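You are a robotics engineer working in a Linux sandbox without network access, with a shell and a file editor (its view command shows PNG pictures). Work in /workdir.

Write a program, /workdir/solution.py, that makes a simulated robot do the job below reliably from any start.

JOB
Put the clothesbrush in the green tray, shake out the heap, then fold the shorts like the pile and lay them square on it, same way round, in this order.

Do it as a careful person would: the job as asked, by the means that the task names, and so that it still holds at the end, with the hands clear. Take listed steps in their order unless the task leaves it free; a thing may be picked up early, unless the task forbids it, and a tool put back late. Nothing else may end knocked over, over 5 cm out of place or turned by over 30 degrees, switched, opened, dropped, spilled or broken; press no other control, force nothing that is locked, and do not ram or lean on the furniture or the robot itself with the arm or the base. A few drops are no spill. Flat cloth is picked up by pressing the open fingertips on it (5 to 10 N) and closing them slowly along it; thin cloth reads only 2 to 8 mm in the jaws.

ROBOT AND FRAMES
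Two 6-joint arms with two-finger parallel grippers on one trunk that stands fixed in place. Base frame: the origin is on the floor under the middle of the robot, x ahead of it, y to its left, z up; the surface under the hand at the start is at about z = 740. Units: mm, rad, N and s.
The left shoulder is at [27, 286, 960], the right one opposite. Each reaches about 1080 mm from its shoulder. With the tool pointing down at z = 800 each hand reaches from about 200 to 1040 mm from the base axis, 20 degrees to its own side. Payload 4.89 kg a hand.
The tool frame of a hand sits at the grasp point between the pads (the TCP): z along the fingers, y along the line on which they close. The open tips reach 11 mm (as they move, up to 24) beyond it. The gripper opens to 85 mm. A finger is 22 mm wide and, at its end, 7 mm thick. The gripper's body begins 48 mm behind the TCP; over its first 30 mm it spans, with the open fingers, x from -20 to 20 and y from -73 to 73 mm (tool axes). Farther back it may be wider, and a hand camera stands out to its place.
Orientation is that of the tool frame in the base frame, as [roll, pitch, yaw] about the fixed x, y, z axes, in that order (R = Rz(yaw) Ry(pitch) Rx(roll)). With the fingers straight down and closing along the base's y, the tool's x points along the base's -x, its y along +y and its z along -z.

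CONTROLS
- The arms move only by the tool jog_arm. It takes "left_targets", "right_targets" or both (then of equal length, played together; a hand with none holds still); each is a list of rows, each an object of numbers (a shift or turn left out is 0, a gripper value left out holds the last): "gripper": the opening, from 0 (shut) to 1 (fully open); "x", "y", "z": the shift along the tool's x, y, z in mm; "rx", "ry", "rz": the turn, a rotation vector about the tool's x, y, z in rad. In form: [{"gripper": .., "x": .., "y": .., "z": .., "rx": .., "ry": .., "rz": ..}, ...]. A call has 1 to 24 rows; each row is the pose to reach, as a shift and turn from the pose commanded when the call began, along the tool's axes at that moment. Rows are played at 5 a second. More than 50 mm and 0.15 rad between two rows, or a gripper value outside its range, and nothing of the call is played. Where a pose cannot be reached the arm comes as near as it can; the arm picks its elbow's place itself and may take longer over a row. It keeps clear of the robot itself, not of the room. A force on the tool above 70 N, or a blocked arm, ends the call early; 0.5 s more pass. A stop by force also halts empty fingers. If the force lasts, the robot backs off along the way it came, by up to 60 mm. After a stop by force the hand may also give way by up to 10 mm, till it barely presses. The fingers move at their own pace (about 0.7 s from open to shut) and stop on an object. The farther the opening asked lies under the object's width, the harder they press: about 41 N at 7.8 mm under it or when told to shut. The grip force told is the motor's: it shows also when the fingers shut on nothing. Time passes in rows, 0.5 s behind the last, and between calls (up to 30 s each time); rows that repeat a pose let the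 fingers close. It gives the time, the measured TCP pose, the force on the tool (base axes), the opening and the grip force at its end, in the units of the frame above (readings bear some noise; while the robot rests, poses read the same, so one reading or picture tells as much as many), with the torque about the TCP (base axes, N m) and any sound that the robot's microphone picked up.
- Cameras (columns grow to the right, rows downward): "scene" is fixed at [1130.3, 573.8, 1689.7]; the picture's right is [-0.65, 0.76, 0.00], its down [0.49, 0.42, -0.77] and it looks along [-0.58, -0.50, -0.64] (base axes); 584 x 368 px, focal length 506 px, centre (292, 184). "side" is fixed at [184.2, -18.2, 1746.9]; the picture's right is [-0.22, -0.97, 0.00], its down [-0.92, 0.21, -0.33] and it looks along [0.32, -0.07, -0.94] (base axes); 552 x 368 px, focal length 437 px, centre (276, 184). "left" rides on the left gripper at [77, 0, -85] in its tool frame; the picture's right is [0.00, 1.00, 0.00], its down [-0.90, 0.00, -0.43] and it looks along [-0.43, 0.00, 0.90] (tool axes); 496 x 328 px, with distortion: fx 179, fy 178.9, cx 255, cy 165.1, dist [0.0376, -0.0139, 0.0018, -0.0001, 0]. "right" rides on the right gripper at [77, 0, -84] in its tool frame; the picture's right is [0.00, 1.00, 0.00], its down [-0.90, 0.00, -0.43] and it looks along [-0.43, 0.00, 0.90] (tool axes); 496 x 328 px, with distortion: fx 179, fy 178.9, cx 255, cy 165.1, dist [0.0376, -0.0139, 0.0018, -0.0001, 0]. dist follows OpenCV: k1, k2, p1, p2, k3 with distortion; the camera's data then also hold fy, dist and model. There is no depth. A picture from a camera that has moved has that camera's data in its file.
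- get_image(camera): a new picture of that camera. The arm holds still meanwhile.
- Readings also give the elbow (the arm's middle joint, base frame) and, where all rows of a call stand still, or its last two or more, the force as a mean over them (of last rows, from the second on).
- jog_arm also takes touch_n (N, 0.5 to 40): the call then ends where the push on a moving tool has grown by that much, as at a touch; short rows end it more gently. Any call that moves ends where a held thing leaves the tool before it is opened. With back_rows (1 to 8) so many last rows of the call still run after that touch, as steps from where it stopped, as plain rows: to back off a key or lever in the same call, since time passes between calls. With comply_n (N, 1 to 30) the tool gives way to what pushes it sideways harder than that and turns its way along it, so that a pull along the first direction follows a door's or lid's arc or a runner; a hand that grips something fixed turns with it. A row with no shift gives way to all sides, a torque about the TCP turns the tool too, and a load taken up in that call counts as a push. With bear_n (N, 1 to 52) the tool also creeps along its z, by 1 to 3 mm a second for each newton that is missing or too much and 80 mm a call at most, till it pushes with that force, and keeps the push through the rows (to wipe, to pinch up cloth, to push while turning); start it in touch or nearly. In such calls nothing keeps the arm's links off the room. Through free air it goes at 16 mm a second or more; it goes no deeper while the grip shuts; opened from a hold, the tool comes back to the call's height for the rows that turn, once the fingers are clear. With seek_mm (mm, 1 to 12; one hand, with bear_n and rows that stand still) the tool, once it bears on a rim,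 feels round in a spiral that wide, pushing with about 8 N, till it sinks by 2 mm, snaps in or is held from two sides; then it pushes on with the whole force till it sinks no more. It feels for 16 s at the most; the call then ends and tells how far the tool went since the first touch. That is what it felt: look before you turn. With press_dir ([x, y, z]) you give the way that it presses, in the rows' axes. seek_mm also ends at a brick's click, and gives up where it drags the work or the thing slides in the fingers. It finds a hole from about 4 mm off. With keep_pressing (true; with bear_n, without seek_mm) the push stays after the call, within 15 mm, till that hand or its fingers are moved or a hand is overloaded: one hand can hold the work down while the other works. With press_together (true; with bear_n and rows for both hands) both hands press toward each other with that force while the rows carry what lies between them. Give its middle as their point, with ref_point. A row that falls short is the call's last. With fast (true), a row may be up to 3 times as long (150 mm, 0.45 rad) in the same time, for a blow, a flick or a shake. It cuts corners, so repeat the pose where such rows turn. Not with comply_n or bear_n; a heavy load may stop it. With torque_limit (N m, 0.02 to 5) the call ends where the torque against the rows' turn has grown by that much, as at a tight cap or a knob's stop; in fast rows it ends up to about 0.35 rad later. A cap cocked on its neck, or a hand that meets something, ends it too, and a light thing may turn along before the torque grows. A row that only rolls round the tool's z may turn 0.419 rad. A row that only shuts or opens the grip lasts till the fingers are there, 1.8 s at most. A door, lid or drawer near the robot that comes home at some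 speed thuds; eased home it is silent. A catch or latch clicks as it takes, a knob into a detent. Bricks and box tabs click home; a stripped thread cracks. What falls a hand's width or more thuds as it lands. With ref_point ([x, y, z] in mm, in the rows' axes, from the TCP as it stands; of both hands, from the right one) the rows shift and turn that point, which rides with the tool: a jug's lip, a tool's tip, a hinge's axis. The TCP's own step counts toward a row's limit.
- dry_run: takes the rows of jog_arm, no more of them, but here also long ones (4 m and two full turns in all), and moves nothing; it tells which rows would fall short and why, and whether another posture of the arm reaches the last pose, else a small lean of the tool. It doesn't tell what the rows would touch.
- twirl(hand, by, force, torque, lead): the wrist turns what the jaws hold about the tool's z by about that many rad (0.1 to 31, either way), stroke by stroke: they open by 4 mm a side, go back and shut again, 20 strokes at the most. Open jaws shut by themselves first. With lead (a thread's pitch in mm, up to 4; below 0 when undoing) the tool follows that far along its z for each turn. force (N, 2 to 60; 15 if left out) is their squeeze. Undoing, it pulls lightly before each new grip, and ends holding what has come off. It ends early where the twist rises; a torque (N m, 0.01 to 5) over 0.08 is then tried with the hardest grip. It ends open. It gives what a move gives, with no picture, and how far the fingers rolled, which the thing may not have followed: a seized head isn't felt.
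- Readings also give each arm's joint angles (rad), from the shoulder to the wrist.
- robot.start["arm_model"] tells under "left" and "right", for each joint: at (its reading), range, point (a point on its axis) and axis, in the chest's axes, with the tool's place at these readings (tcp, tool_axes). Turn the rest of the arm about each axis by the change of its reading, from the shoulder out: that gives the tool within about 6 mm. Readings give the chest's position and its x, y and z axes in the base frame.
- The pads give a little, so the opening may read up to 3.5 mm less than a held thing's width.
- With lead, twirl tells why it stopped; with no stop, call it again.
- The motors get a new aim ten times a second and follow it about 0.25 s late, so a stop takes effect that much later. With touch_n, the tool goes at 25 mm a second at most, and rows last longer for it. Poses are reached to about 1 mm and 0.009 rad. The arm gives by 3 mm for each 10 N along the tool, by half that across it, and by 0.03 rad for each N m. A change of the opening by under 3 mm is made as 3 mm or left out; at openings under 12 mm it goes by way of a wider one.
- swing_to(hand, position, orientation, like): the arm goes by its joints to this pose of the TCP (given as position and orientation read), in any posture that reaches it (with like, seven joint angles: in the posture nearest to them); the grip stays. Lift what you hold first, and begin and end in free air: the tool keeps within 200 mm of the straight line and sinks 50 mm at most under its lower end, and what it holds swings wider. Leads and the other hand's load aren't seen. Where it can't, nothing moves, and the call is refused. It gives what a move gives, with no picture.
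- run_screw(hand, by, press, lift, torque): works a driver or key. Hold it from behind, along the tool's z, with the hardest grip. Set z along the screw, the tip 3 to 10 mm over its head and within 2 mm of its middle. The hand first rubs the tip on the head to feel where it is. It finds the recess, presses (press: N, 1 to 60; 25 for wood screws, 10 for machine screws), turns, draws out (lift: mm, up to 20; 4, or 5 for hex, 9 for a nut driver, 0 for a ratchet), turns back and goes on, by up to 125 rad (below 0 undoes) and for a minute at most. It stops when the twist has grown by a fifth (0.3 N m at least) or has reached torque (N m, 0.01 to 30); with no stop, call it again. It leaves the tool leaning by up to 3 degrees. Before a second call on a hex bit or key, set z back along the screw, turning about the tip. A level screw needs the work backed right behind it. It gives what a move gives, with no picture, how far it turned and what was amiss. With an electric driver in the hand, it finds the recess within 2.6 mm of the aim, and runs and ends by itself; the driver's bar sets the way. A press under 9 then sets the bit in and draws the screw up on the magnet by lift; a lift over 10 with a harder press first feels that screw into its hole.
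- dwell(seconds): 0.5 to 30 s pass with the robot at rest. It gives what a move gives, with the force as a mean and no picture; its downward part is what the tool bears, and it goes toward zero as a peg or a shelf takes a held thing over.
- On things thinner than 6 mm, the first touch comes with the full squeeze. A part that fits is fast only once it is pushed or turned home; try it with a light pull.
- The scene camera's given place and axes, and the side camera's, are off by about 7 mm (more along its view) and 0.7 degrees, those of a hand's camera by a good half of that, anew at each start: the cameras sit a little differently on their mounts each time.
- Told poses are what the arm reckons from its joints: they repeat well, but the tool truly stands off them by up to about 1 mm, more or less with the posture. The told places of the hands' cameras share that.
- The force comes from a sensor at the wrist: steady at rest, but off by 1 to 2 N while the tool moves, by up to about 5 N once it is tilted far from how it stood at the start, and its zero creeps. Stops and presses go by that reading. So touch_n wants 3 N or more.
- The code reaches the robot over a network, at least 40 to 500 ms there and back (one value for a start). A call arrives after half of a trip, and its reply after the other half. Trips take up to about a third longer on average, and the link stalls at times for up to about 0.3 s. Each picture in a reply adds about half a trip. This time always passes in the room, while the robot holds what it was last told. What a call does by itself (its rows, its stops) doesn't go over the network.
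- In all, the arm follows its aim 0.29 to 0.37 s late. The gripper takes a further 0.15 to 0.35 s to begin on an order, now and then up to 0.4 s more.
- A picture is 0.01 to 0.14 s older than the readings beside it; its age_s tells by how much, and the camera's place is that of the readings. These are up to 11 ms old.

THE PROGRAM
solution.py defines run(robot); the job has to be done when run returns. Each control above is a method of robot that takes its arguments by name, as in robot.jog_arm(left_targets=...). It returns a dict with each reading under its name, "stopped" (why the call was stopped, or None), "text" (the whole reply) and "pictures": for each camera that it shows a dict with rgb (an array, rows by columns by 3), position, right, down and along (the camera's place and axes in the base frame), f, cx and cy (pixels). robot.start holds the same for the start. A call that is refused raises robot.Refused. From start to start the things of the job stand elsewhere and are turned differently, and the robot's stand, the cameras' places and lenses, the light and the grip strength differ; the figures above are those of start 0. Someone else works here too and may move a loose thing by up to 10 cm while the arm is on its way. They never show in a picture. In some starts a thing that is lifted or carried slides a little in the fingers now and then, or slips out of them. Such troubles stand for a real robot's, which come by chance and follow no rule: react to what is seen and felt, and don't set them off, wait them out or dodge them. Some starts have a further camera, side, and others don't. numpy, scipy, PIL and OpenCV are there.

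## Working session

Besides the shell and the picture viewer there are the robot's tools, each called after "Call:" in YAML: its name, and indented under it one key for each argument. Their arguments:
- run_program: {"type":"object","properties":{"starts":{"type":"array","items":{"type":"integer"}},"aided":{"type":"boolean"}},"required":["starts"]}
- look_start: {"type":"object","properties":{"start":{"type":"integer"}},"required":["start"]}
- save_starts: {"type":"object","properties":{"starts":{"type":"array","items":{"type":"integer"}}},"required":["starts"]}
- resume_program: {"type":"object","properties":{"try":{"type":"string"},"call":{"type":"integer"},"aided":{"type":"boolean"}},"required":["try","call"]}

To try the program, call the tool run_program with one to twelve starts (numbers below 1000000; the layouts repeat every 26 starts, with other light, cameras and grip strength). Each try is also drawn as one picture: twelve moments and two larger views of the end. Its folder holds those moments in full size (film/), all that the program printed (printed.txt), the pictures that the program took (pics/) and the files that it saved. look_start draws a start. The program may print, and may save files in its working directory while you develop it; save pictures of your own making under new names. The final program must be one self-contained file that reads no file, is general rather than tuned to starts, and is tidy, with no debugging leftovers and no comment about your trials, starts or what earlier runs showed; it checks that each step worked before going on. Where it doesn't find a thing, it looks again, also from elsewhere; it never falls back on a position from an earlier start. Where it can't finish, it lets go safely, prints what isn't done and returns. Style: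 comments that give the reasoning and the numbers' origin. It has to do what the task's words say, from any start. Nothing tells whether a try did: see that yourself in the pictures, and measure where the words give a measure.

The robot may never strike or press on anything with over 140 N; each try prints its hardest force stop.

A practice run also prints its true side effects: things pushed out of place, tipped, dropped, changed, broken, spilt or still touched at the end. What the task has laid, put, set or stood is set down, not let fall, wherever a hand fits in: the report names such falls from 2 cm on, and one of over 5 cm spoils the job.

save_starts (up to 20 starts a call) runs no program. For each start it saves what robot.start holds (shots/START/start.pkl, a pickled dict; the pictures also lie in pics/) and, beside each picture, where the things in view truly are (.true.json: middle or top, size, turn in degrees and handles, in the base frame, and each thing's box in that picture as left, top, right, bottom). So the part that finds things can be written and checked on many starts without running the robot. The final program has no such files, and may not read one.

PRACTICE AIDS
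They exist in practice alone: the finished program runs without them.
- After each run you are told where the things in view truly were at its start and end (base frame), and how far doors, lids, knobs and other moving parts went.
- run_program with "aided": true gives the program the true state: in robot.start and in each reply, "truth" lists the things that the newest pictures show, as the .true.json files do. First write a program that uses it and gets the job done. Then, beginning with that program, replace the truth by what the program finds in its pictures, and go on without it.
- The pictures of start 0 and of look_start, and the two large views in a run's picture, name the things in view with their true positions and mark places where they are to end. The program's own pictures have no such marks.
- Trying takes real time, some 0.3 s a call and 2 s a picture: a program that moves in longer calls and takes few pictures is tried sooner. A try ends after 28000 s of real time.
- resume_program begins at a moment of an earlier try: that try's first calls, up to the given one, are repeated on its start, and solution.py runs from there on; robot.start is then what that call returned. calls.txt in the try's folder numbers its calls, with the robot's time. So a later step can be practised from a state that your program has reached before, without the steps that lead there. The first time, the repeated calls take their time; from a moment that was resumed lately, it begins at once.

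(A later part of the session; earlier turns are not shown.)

View /workdir/v/a.png

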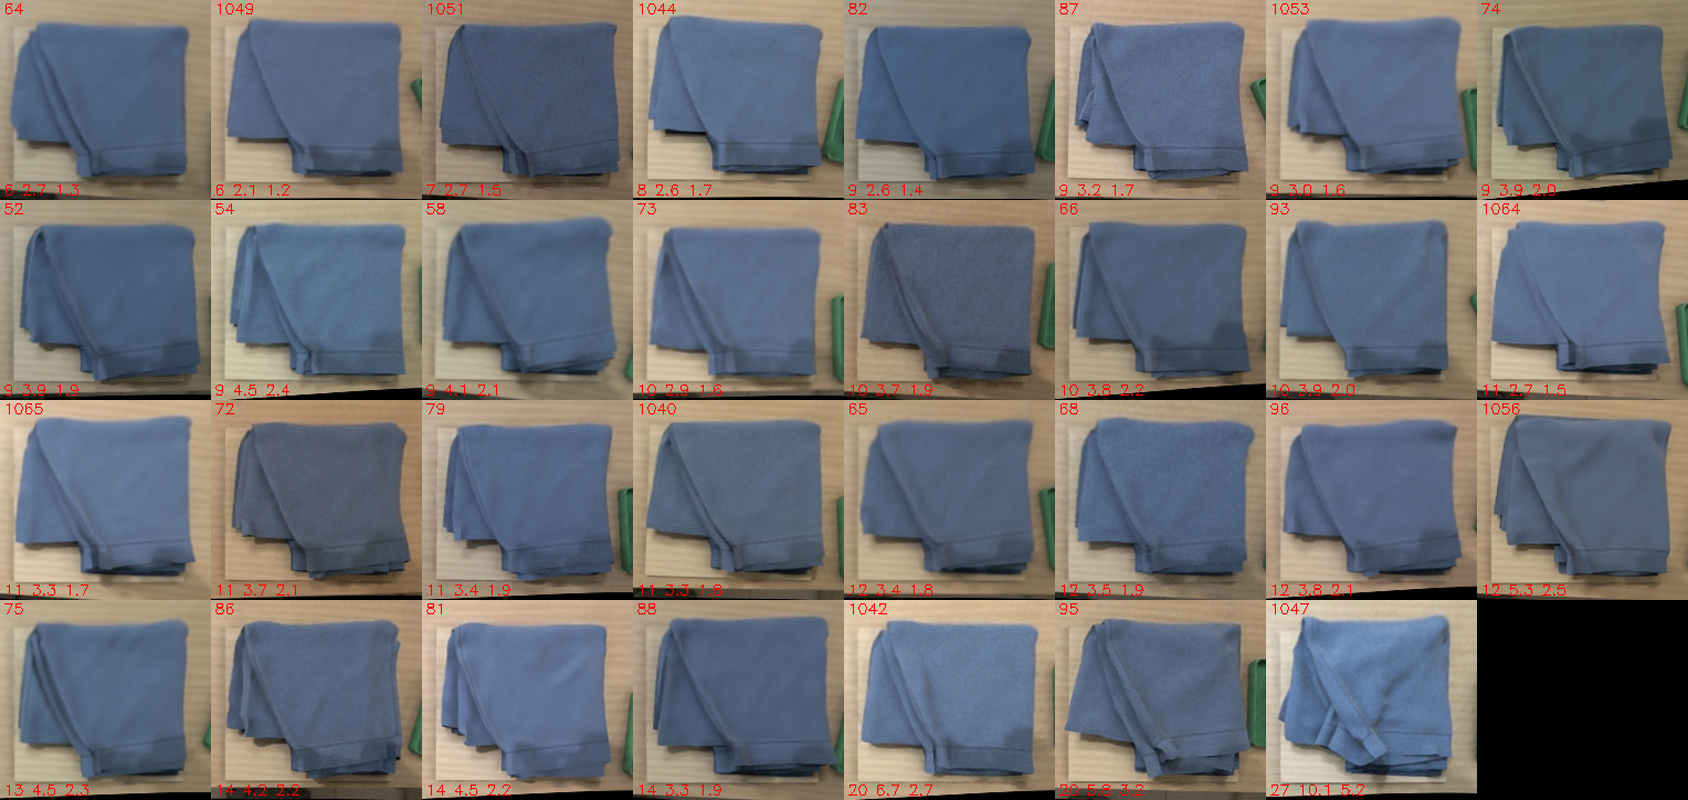

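```bash
cd /workdir; wc -l dev/p*.py solution.py; cat dev/final.sh
```

```text
    80 dev/p0_head.py
   212 dev/p1_arms.py
   255 dev/p2_sight.py
   781 dev/p3_job.py
    22 dev/pick.py
    13 dev/pm.py
    22 dev/pv.py
  1293 solution.py
  2678 total
#!/bin/bash
cd /workdir/dev
cat p0_head.py p1_arms.py p2_sight.py p3_job.py | grep -v '#DEV$' > ../solution.py
python3 -m py_compile ../solution.py; python3 -m pyflakes ../solution.py 2>/dev/null; wc -l ../solution.py
```

```bash
cd /workdir; cat dev/p0_head.py dev/p1_arms.py
```

```text
"""Brush into the tray; shake out the shorts, fold them and lay them on the pile.

The hand cameras do all the looking. The shorts go through these stages, each of them checked:
1. They are hung up and regripped at their lowest tip until the hands hold both outer hem corners.
2. Shaken and laid down, they offer the waist; shaken by that and drawn over the table's edge, they lie flat.
3. Lifted by the centre line, they fold lengthwise.
4. Lifted by the crosswise crease, they fold again and are laid on the pile.
A stage that fails sends them back to an earlier one.

Lengths are in mm, angles in degrees unless a name says rad, forces in N.
"""
from contextlib import suppress

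import cv2
import numpy as np
from scipy import ndimage
from scipy.optimize import minimize
from scipy.spatial.transform import Rotation

HANDS = ("left", "right")
SIDE = {"left": 1, "right": -1}
UP = np.array([0.0, 0.0, 1.0])
TABLE_Z = 740.0  # from the task


class Trouble(Exception):
    """A step did not work; the caller may clear up and try again."""


class Slipped(Trouble):
    """What a hand carried has left its fingers."""


class Crowded(Trouble):
    """The arms would meet on a move; it was not begun."""


# ---------------------------------------------------------------- geometry

def unit(v):
    return np.asarray(v, float) / max(np.linalg.norm(v), 1e-9)


def level(p, z=0.0):
    return np.array([p[0], p[1], z], float)


def bearing(v):
    return np.degrees(np.arctan2(v[1], v[0]))


def toward(angle):
    return np.array([np.cos(np.radians(angle)), np.sin(np.radians(angle)), 0.0])


def turn(axis, angle):
    return Rotation.from_rotvec(unit(axis) * np.radians(angle)).as_matrix()


def wrap(angle, period=360.0):
    return (angle + period / 2) % period - period / 2


def other(hand):
    return HANDS[hand == "left"]


class Place:
    """A level frame: u runs away from the robot, v to its left."""

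    def __init__(self, origin, angle):
        self.origin, self.angle = level(origin), float(angle)
        self.u, self.v = toward(angle), toward(angle + 90)

    def at(self, u, v, z=0.0):
        return self.origin + np.multiply.outer(u, self.u) + np.multiply.outer(v, self.v) + z * UP

    def local(self, points):
        return (np.asarray(points)[..., :2] - self.origin[:2]) @ np.array([self.u[:2], self.v[:2]]).T


# -------------------------------------------------------------------- arms

# Link sizes as robot.start["arm_model"] gives them.
BASE = {h: np.array([60.0, 420.0 * SIDE[h], 960.0]) for h in HANDS}
UPPER_ARM, FOREARM, WRIST_ASIDE, WRIST_AHEAD, HAND_LENGTH = 425.0, 392.0, 127.0, 100.0, 242.0
STRETCH = 803.0  # shoulder to wrist with the elbow still 20 degrees from straight
TUCK = 170.0  # with the wrist any nearer to the base's axis, the elbow folds onto its stop
CAMERA = np.array([77.0, 0.0, -85.0])  # in the tool frame, from the task
JAW_WIDTH = 85.0
HAND_DOWN = np.diag([-1.0, 1.0, -1.0])

# Longest shift (mm) and turn (rad) of a row; rows play five a second.
SLOW, STEADY, BRISK, FLICK = (25, 0.10), (45, 0.14), (80, 0.33), (140, 0.42)


def radial(hand, p):
    return np.linalg.norm(level(p) - level(BASE[hand]))


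def arm_plane(hand, p):
    """Bearing of the arm's plane when its wrist stands over p."""
    d = level(p) - level(BASE[hand])
    return bearing(d) + SIDE[hand] * np.degrees(np.arcsin(WRIST_ASIDE / max(np.linalg.norm(d), 150)))


def pose_from(hand, p, rot):
    """A pose is position, lean (a level vector, in degrees) and roll from the arm's plane.

    Roll is nearly the last joint's angle, so straight lines between such poses never wind
    the wrist through its stop.
    """
    z = rot[:, 2]
    lean = unit(level(z))[:2] * np.degrees(np.arccos(np.clip(-z[2], -1, 1)))
    rest = rotation_of(hand, np.r_[p, lean, 0.0]).T @ rot
    return np.r_[p, lean, -bearing(rest[:, 0])]


def rotation_of(hand, pose):
    lean = turn([pose[4], -pose[3], 0], np.hypot(pose[3], pose[4]))
    return lean @ turn(UP, arm_plane(hand, pose) + pose[5]) @ HAND_DOWN


def tool_down(camera_side, tilt=0.0):
    """Fingers down, the camera toward that bearing; tilt leans the hand over to that side."""
    return turn(toward(camera_side + 90), tilt) @ turn(UP, camera_side - 180) @ HAND_DOWN


def posture(hand, p, rot):
    """The arm's joints (elbow up) for a tool pose, its stretch and its last joint's angle."""
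    wrist = p - HAND_LENGTH * rot[:, 2]
    ahead = toward(arm_plane(hand, wrist))
    inward = SIDE[hand] * np.cross(ahead, UP)
    link = unit(SIDE[hand] * np.cross(inward, rot[:, 2]))
    knuckle = wrist - WRIST_AHEAD * link
    end = knuckle - WRIST_ASIDE * inward
    out, up = (end - BASE[hand]) @ ahead, end[2] - BASE[hand][2]
    stretch = np.hypot(out, up)
    cosine = (UPPER_ARM**2 + stretch**2 - FOREARM**2) / (2 * UPPER_ARM * stretch)
    rise = np.arctan2(up, out) + np.arccos(np.clip(cosine, -1, 1))
    elbow = BASE[hand] + UPPER_ARM * (np.cos(rise) * ahead + np.sin(rise) * UP)
    return dict(elbow=elbow, end=end, knuckle=knuckle, wrist=wrist, inward=inward, link=link,
                stretch=stretch, out=out, twist=np.degrees(np.arccos(np.clip(-link @ rot[:, 0], -1, 1))))


def body(hand, p, rot, gap):
    """The arm as rows of balls (x, y, z, radius): links first, the last 21 are the hand."""
    j = posture(hand, p, rot)
    x, y, z = rot.T
    aside = 138 * j["inward"]
    parts = [(BASE[hand] + aside, j["elbow"] + aside, 62, 9), (j["elbow"] + aside, j["elbow"], 60, 3),
             (j["elbow"], j["end"], 48, 10), (j["end"] - 30 * j["inward"], j["knuckle"], 46, 5),
             (j["knuckle"] - 30 * j["link"], j["wrist"], 46, 5),
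             (j["wrist"] - 30 * z, p - 100 * z, 44, 6), (p - 95 * z + 40 * x, p + rot @ CAMERA, 28, 3)]
    parts += [(p - 70 * z + s * (30 + gap / 3) * y, p + 8 * z + s * (4 + gap / 2) * y, 13, 6) for s in (-1, 1)]
    return np.vstack([np.c_[np.linspace(a, b, n), np.full(n, r)] for a, b, r, n in parts])


def room_between(a, b):
    return (np.linalg.norm(a[:, None, :3] - b[None, :, :3], axis=2) - a[:, None, 3] - b[None, :, 3]).min()


def within_reach(hand, pose):
    """The pose itself, or leaned outward or inward just enough for the arm to get there."""
    ahead = unit(level(pose) - level(BASE[hand]))[:2] * (1 if radial(hand, pose) > 550 else -1)
    for more in range(0, 100, 2):
        leaned = pose + np.r_[0, 0, 0, more * ahead, 0]
        j = posture(hand, pose[:3], rotation_of(hand, leaned))
        if j["stretch"] <= STRETCH and j["out"] >= TUCK:
            return leaned
    raise Trouble(f"the {hand} hand cannot reach {pose[:3].round()}")


def reachable(poses):
    try:
        for hand, pose in poses.items():
            within_reach(hand, pose)
    except Trouble:
        return False
    return True


def parked(hand):
    """High over the table's near edge, out of the other hand's way and of its view."""
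    return np.r_[380, 470 * SIDE[hand], 1180, 0, 0, 0]


class Arms:
    def __init__(self, robot):
        self.robot, self.now = robot, robot.start

    def position(self, hand):
        return np.array(self.now[hand + "_position"], float)

    def rotation(self, hand):
        return Rotation.from_euler("xyz", self.now[hand + "_orientation"]).as_matrix()

    def pose(self, hand):
        return pose_from(hand, self.position(hand), self.rotation(hand))

    def shifted(self, hand, by):
        return pose_from(hand, self.position(hand) + by, self.rotation(hand))

    def gap(self, hand):
        return self.now[hand + "_finger_gap"]

    def span(self):
        return np.linalg.norm(self.position("left") - self.position("right"))

    def body(self, hand):
        return body(hand, self.position(hand), self.rotation(hand), self.gap(hand))

    def call(self, **arguments):
        """One jog_arm call. True if it ended at the touch that was asked for."""
        try:
            self.now = self.robot.jog_arm(**arguments)
        except self.robot.Refused as refusal:
            raise Trouble(f"a move was refused: {refusal}")
        stopped = self.now["stopped"]
        if stopped and "left the tool" in stopped:
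            raise Slipped(stopped)
        if stopped and not ("touch_n" in arguments and "as much as was asked" in stopped):
            raise Trouble(stopped)
        return bool(stopped)

    def path(self, ways, paces):
        """Rows for both hands through their waypoints, checked for reach and for room."""
        ways = {h: [self.pose(h)] + [within_reach(h, q) for q in np.atleast_2d(w)] for h, w in ways.items()}
        rows = {h: [] for h in ways}
        for k in range(1, max(map(len, ways.values()))):
            pace = paces[min(k, len(paces)) - 1]
            legs = {h: (w[min(k, len(w)) - 1], w[min(k, len(w) - 1)]) for h, w in ways.items()}
            count = 1
            for h, (a, b) in legs.items():
                turns = Rotation.from_matrix([rotation_of(h, within_reach(h, q)) for q in np.linspace(a, b, 7)])
                count = max(count, np.linalg.norm(b[:3] - a[:3]) / pace[0],
                            6 * (turns[:-1].inv() * turns[1:]).magnitude().max() / pace[1])
            for h, (a, b) in legs.items():
                poses = [within_reach(h, q) for q in np.linspace(a, b, int(np.ceil(count)) + 1)[1:]]
                rows[h] += [(q[:3], rotation_of(h, q)) for q in poses]
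        least = min(15, room_between(*map(self.body, HANDS)) - 2)
        for k in range(len(next(iter(rows.values())))):
            bodies = [body(h, *rows[h][k], self.gap(h)) if h in rows else self.body(h) for h in HANDS]
            if room_between(*bodies) < least:
                raise Crowded(f"the arms would meet near {bodies[0][-1, :3].round()} {bodies[1][-1, :3].round()}")
        return rows

    def move(self, *paces, grip=None, touch=None, **ways):
        """Each named hand goes through its pose or poses. True if it ended at a touch.

        There is a pace for each leg; the last one holds for the rest.
        """
        rows = self.path(ways, paces)
        options = {"touch_n": touch} if touch else {"fast": True} if max(paces)[0] > 50 else {}
        if paces[-1][0] > 50:  # the arm trails its rows: let it arrive before anything is read
            rows = {h: r + r[-1:] for h, r in rows.items()}
        total = len(next(iter(rows.values())))
        for part in np.array_split(np.arange(total), -(-total // 24)):
            targets = {h + "_targets": [self.row(h, *rows[h][k]) for k in part] for h in rows}
            for h, width in (grip or {}).items():
                targets[h + "_targets"][0]["gripper"] = width / JAW_WIDTH
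            grip = None
            if self.call(**targets, **options):
                return True
            for h in rows:
                if np.linalg.norm(self.position(h) - rows[h][part[-1]][0]) > 25:
                    raise Trouble(f"the {h} hand fell short of {rows[h][part[-1]][0].round()}")
        return False

    def travel(self, *paces, width=JAW_WIDTH, **ways):
        """A move of empty hands. If they are in each other's way, they park and then go one by one."""
        try:
            self.move(*paces, grip={h: width for h in ways}, **ways)
        except Crowded:
            for hand in (*ways, *ways)[:2 * len(ways) - 1]:
                with suppress(Crowded):
                    self.move(BRISK, **{hand: parked(hand)})
            for hand in ways:
                self.move(*paces, grip={hand: width}, **{hand: ways[hand]})

    def row(self, hand, p, rot):
        axes = self.rotation(hand).T
        values = np.r_[axes @ (p - self.position(hand)), Rotation.from_matrix(axes @ rot).as_rotvec()]
        return dict(zip(("x", "y", "z", "rx", "ry", "rz"), map(float, values)))

    def grip(self, hands, width):
        self.call(**{h + "_targets": [{"gripper": width / JAW_WIDTH}] for h in hands})


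    def rest(self, seconds):
        """Stand still while hanging cloth stops swinging."""
        self.now = self.robot.dwell(seconds=seconds)
```

```bash
cd /workdir; cat dev/p2_sight.py
```

```text
# ------------------------------------------------------------------- sight

# Outlines (u, v) about each thing's middle, measured in pictures from above.
PILE = np.array([(-137, -155), (135, -153), (136, 120), (115, 133), (-52, 150), (-55, 62),
                 (-90, 40), (-137, 37)], float)
PILE_BOX = np.array([(-136, -157), (141, 157)], float)  # with the rounded edges that the outline cuts off
PILE_RIGHT = np.array([(-137, -155), (135, -153), (135, -45), (-137, -45)], float)
TOP_LAYER = np.array([(-100, -155), (135, -153), (135, 125), (-100, 40)], float)  # without the waistband
TRAY = np.array([(-85, -50), (85, -50), (85, 50), (-85, 50)], float)
BRUSH = np.array([(-60, -20), (60, -20), (60, 20), (-60, 20)], float)
PILE_Z, TRAY_RIM_Z, BRUSH_TOP_Z = TABLE_Z + 41, TABLE_Z + 22, TABLE_Z + 34
BRUSH_GRIP_Z = BRUSH_TOP_Z - 5  # the pads then cover its wooden back and the tips stay off the table
# What the open gripper hides of the left half of its own picture, in focal lengths from the centre.
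FINGERS = np.array([(-0.31, 0.14), (-0.56, 0.14), (-0.72, 0.40), (-1.15, 0.55), (-1.6, 1.0), (0.05, 1.0),
                    (0.05, 0.68), (-0.48, 0.68), (-0.31, 0.38)])


class View:
    """A picture from a hand camera, as colour maps that can be read at points in the room.

    Colours are logarithms of red/green and blue/green, less those of the table's wood, which
    takes out brightness, shadows and the camera's cast. On that scale the cloth is at
    (-0.40, 0.53), the floor at (-0.10, 0.25), the tray at (-0.79, -0.14) and the brush between
    (0.22, -0.10) and, where it gleams, (0.05, 0.15).
    """

    def __init__(self, picture, arm=None, wood=None):
        self.picture = picture
        self.eye = np.array(picture["position"], float)
        light = np.log(cv2.GaussianBlur(picture["rgb"].astype(np.float32), (0, 0), 0.7) + 4)
        colour = light[..., ::2] - light[..., 1:2]
        self.clear = self.unhidden(arm)
        self.wood = self.wood_colour(colour) if wood is None else wood
        red, blue = np.moveaxis(colour - self.wood, 2, 0)
        wooden = np.clip(1.4 - np.hypot(red, blue) / 0.14, 0, 1)
        # The floor under the table takes on the wood's colour, but is less than half as bright.
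        lit = light[..., 1] - np.percentile(light[..., 1][wooden * self.clear >= (wooden * self.clear).max()], 60)
        self.maps = {"cloth": np.clip(np.minimum((blue - red) / 0.93, blue / 0.4), 0, 1),
                     "tray": np.clip(-(red + 0.75 * blue) / 0.8, 0, 1),
                     "brush": np.clip((red + 0.75 * blue) / 0.13, 0, 1),
                     "wood": wooden * np.clip(1.1 + lit / 0.8, 0, 1)}
        self.maps["light"] = light.mean(2)
        # Seen from the side the cloth is in its own shade: less blue, but far darker than the walls.
        self.maps["hanging"] = self.maps["cloth"] * (light[..., 1] < np.percentile(light[..., 1], 80) - 0.45)

    def pixels(self, points):
        c = self.picture
        d = np.asarray(points, float) - self.eye
        depth = np.maximum(d @ c["along"], 1e-3)
        a, b = d @ c["right"] / depth, d @ c["down"] / depth
        k1, k2, p1, p2, k3 = c.get("dist", (0,) * 5)
        r = np.minimum(a * a + b * b, 3.2)  # the lens model holds only to the picture's corners
        gain = 1 + r * (k1 + r * (k2 + r * k3))
        a, b = a * gain + 2 * p1 * a * b + p2 * (r + 2 * a * a), b * gain + p1 * (r + 2 * b * b) + 2 * p2 * a * b
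        return np.clip(np.stack([a * c["f"] + c["cx"], b * c.get("fy", c["f"]) + c["cy"]], -1), -9e3, 9e3)

    def unhidden(self, arm):
        c = self.picture
        clear = np.zeros(c["rgb"].shape[:2], np.float32)
        clear[2:-2, 2:-2] = 1
        for s in (1, -1):
            cv2.fillPoly(clear, [np.int32(FINGERS * [s, 1] * c["f"] + [c["cx"], c["cy"]])], 0)
        for ball in () if arm is None else arm:
            if (ball[:3] - self.eye) @ c["along"] > 1.5 * ball[3]:
                shell = ball[:3] + 1.5 * ball[3] * np.r_[np.eye(3), -np.eye(3)]
                cv2.fillConvexPoly(clear, cv2.convexHull(np.int32(self.pixels(shell))), 0)
        return clear

    def wood_colour(self, colour):
        """Wood is the warmest colour that fills much of the ground in front of the robot."""
        points = Place([0, 0], 0).at(*np.mgrid[450:1050:10, -450:350:10], TABLE_Z)
        found = self.read(colour, points)[self.read(self.clear, points) > 0.99]
        warmth = found[:, 0] - found[:, 1]
        return np.median(found[abs(warmth - np.percentile(warmth, 70)) < 0.12], axis=0)

    def read(self, image, points):
        at = self.pixels(points).astype(np.float32)
        found = cv2.remap(image, at.reshape(-1, at.shape[-2], 2), None, cv2.INTER_LINEAR)
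        return found.reshape(at.shape[:-1] + image.shape[2:])


def shows(views, kind, points):
    """How much the points look like that kind (0 to 1), and whether any view sees them.

    Views count by how squarely they look down, since slanting ones smear what stands high.
    """
    total = weight = 0
    for view in views:
        d = view.eye - points
        w = (view.read(view.clear, points) > 0.99) * (d[..., 2] / np.linalg.norm(d, axis=-1)) ** 8
        total, weight = total + w * view.read(view.maps[kind], points), weight + w
    return (total / np.maximum(weight, 1e-12)).astype(np.float32), weight > 0


def rim_of(outline, spacing=6.0):
    """Evenly spaced points on an anticlockwise outline, and their outward normals."""
    points, normals = [], []
    for a, b in zip(outline, np.roll(outline, -1, axis=0)):
        count = max(int(np.linalg.norm(b - a) / spacing), 1)
        points += [a + (b - a) * (k + 0.5) / count for k in range(count)]
        normals += [unit([b[1] - a[1], a[0] - b[0]])] * count
    return np.array(points), np.array(normals)


def inside(outline, points, margin=0.0):
    """Which of the points (u, v) lie in the outline, grown by the margin."""
    low = outline.min(0) - abs(margin) - 4
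    image = np.zeros(np.int32(np.ptp(outline, axis=0) + 2 * abs(margin) + 9)[::-1], np.uint8)
    corners = [np.int32(np.round(outline - low))]
    cv2.fillPoly(image, corners, 1)
    if margin:
        cv2.polylines(image, corners, True, int(margin > 0), int(2 * abs(margin)))
    cell = np.clip(np.int32(np.round(points - low)), 0, np.array(image.shape[::-1]) - 1)
    return image[cell[..., 1], cell[..., 0]] > 0


def contrast(views, kind, outline, z, place, band):
    """Mean step of the colour across an outline laid at the place, where both sides are seen."""
    points, normals = rim_of(outline)
    across = points + np.multiply.outer([-1, -0.4, 0.4, 1], band * normals)
    value, seen = shows(views, kind, place.at(across[..., 0], across[..., 1], z))
    return float(((value[:2].mean(0) - value[2:].mean(0)) * seen.all(0)).mean())


def find(views, kind, outline, z, near, radius, angles, allowed=None):
    """Where a flat shape of that colour lies at height z: its place and its contrast (0 to 1)."""
    size = np.linalg.norm(outline, axis=1).max()
    step = max(size / 35, 3.0)
    cells = np.arange(-radius - size, radius + size, step)
    points = Place(near, 0).at(*np.meshgrid(cells, cells, indexing="ij"), z)
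    value, _ = shows(views, kind, points)
    if allowed is not None:
        value *= allowed(points)
    reach = np.arange(-int(size / step) - 5, int(size / step) + 6) * step
    patch = Place([0, 0], 0).at(*np.meshgrid(reach, reach, indexing="ij"))
    best = (-np.inf,)
    for angle in angles:
        local = Place([0, 0], angle).local(patch)
        core = inside(outline, local)
        ring = inside(outline, local, 4 * step) & ~core
        kernel = np.float32(core / core.sum() - ring / ring.sum())
        score = cv2.filter2D(value, -1, kernel, borderType=cv2.BORDER_CONSTANT)
        score[np.linalg.norm(points[..., :2] - near[:2], axis=-1) > radius] = -1
        cell = np.unravel_index(score.argmax(), score.shape)
        if score[cell] > best[0]:
            best = score[cell], np.r_[points[cell][:2], angle]
    # A band two pixels wide on each side spans the blur of an edge.
    band = 2 * min(np.linalg.norm(v.eye - level(best[1], z)) / v.picture["f"] for v in views) + 1
    fit = minimize(lambda q: -contrast(views, kind, outline, z, Place(q, q[2]), band), best[1],
                   method="Nelder-Mead",
                   options=dict(initial_simplex=best[1] + np.r_[np.zeros((1, 3)), np.diag([4, 4, 250 / size])],
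                                xatol=0.3, fatol=1e-3))
    return Place(fit.x, fit.x[2]), float(best[0])


def held_middle(view, grip, z):
    """How far along the grip's u the middle of the held brush is.

    The end right under the camera tells it whatever its height; the other end counts only
    once the brush has slid so far that the first is out of the picture.
    """
    u = np.arange(-24.0, 131, 2)
    value, seen = shows([view], "brush", grip.at(u[None], np.arange(-10.0, 11, 5)[:, None], z))
    votes = (np.median(value, axis=0) - 0.3) * seen.all(0)
    middles = np.arange(-60.0, 61, 2)
    fits = np.array([votes[abs(u - middle) < BRUSH[:, 0].max()].sum() for middle in middles])
    return middles[fits > fits.max() - 0.5].mean()


def find_table(views, pile):
    """The table as a place on its near edge in front of the pile, and v of its left edge."""
    def step_in_wood(points, outward):
        across = points + np.multiply.outer([-14, -6, 6, 14], outward)[:, None]
        wood, seen = shows(views, "wood", across)
        bare = seen.all(0) & (shows(views, "cloth", across)[0].max(0) < 0.7)
        return ((wood[:2].mean(0) - wood[2:].mean(0)) * bare).mean()

    along = np.arange(-450.0, 450, 10)
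    edges = [Place(pile.at(-back, 0), pile.angle + skew) for back in range(150, 330, 4) for skew in range(-12, 13)]
    table = max(edges, key=lambda e: step_in_wood(e.at(0 * along, along, TABLE_Z), -e.u))
    along = np.arange(0.0, 780, 10)
    left = max(range(250, 900, 4), key=lambda v: step_in_wood(table.at(along, 0 * along + v, TABLE_Z), table.v))
    return table, float(left)


def cloth_patch(views, near, radius, z, allowed):
    """Points, 3 mm apart, of the largest piece of cloth in the allowed part of a square."""
    cells = np.arange(-radius, radius, 3.0)
    points = Place(near, 0).at(*np.meshgrid(cells, cells, indexing="ij"), z)
    mask = np.uint8((shows(views, "cloth", points)[0] > 0.58) & allowed(points))
    mask = cv2.morphologyEx(mask, cv2.MORPH_CLOSE, np.ones((3, 3), np.uint8))
    mask = cv2.morphologyEx(mask, cv2.MORPH_OPEN, np.ones((3, 3), np.uint8))
    count, labels, stats, _ = cv2.connectedComponentsWithStats(mask)
    if count < 2 or stats[1:, cv2.CC_STAT_AREA].max() < 300:  # less than a palm's worth
        raise Trouble("the shorts are not in view")
    return points[labels == 1 + stats[1:, cv2.CC_STAT_AREA].argmax()]


def outermost(patch, direction):
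    """The patch's farthest point that way, and the direction from it into the cloth."""
    far = patch @ direction
    away = np.linalg.norm(patch - patch[far.argmax()], axis=1)
    tip = patch[(far > far.max() - 3) & (away < 20)].mean(0)
    return tip, unit(patch[away < 60].mean(0) - tip)


def lowest_tip(views, place, depths, heights):
    """Carve away what any view shows to be air under a holding hand; the tip of what is left.

    Gives the height of the tip and the middle of the cloth just above it.
    """
    u, v, z = np.meshgrid(depths, np.arange(-200.0, 201, 4), heights, indexing="ij")
    points = place.at(u, v) + z[..., None] * UP
    solid, witnesses = True, 0
    for view in views:
        seen = view.read(view.clear, points) > 0.99
        solid &= ~seen | (view.read(view.maps["hanging"], points) > 0.45)
        witnesses += seen
    labels, count = ndimage.label(solid & (witnesses >= min(len(views), 2)))
    sizes = np.bincount(labels.ravel())[1:]
    if count == 0 or sizes.max() < 150:
        raise Trouble("nothing is seen to hang from the hand")
    cloth = points[labels == 1 + sizes.argmax()]
    bottom = cloth[:, 2].min()
    tip = cloth[cloth[:, 2].argmin()]
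    for _ in range(2):
        tip = cloth[(cloth[:, 2] < bottom + 14) & (np.linalg.norm(cloth - tip, axis=1) < 40)].mean(0)
    return level(tip, bottom)


def waist_shade(view, waist):
    """How much the brightness changes from the waist's edge inward, as the logarithm of a ratio.

    Averaged along the waist and smoothed, a seam leaves less than 0.14; the ridge over a
    lower panel that is rolled up leaves 0.2 and more.
    """
    light = view.read(view.maps["light"], waist.at(*np.mgrid[-110:-16:1.5, -110:111:5], TABLE_Z + 4))
    return np.ptp(ndimage.gaussian_filter1d(light.mean(1), 3))


def judge_stack(view, pile):
    """How far cloth sticks out over the pile's sides (near, right, far, left), and how rough its top is.

    Roughness is the steepest change of brightness over the top layer, 25 mm inside its edges,
    in thousandths per mm: a wrinkle or the edge of a layer that falls short throws a shadow.
    """
    u, v = np.mgrid[-260:261:2.0, -260:261:2.0]
    local, points = np.stack([u, v], -1), pile.at(u, v, PILE_Z + 10)
    cloth = ndimage.binary_opening(shows([view], "cloth", points)[0] > 0.58, iterations=2)
    if not cloth.any():
        raise Trouble("the pile is not in view")
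    over = np.r_[PILE_BOX[0] - local[cloth].min(0), local[cloth].max(0) - PILE_BOX[1]]
    slope = ndimage.gaussian_gradient_magnitude(view.read(view.maps["light"], points), 1.5) / 2
    return over, 1000 * np.percentile(slope[inside(TOP_LAYER, local, -25)], 99)
```

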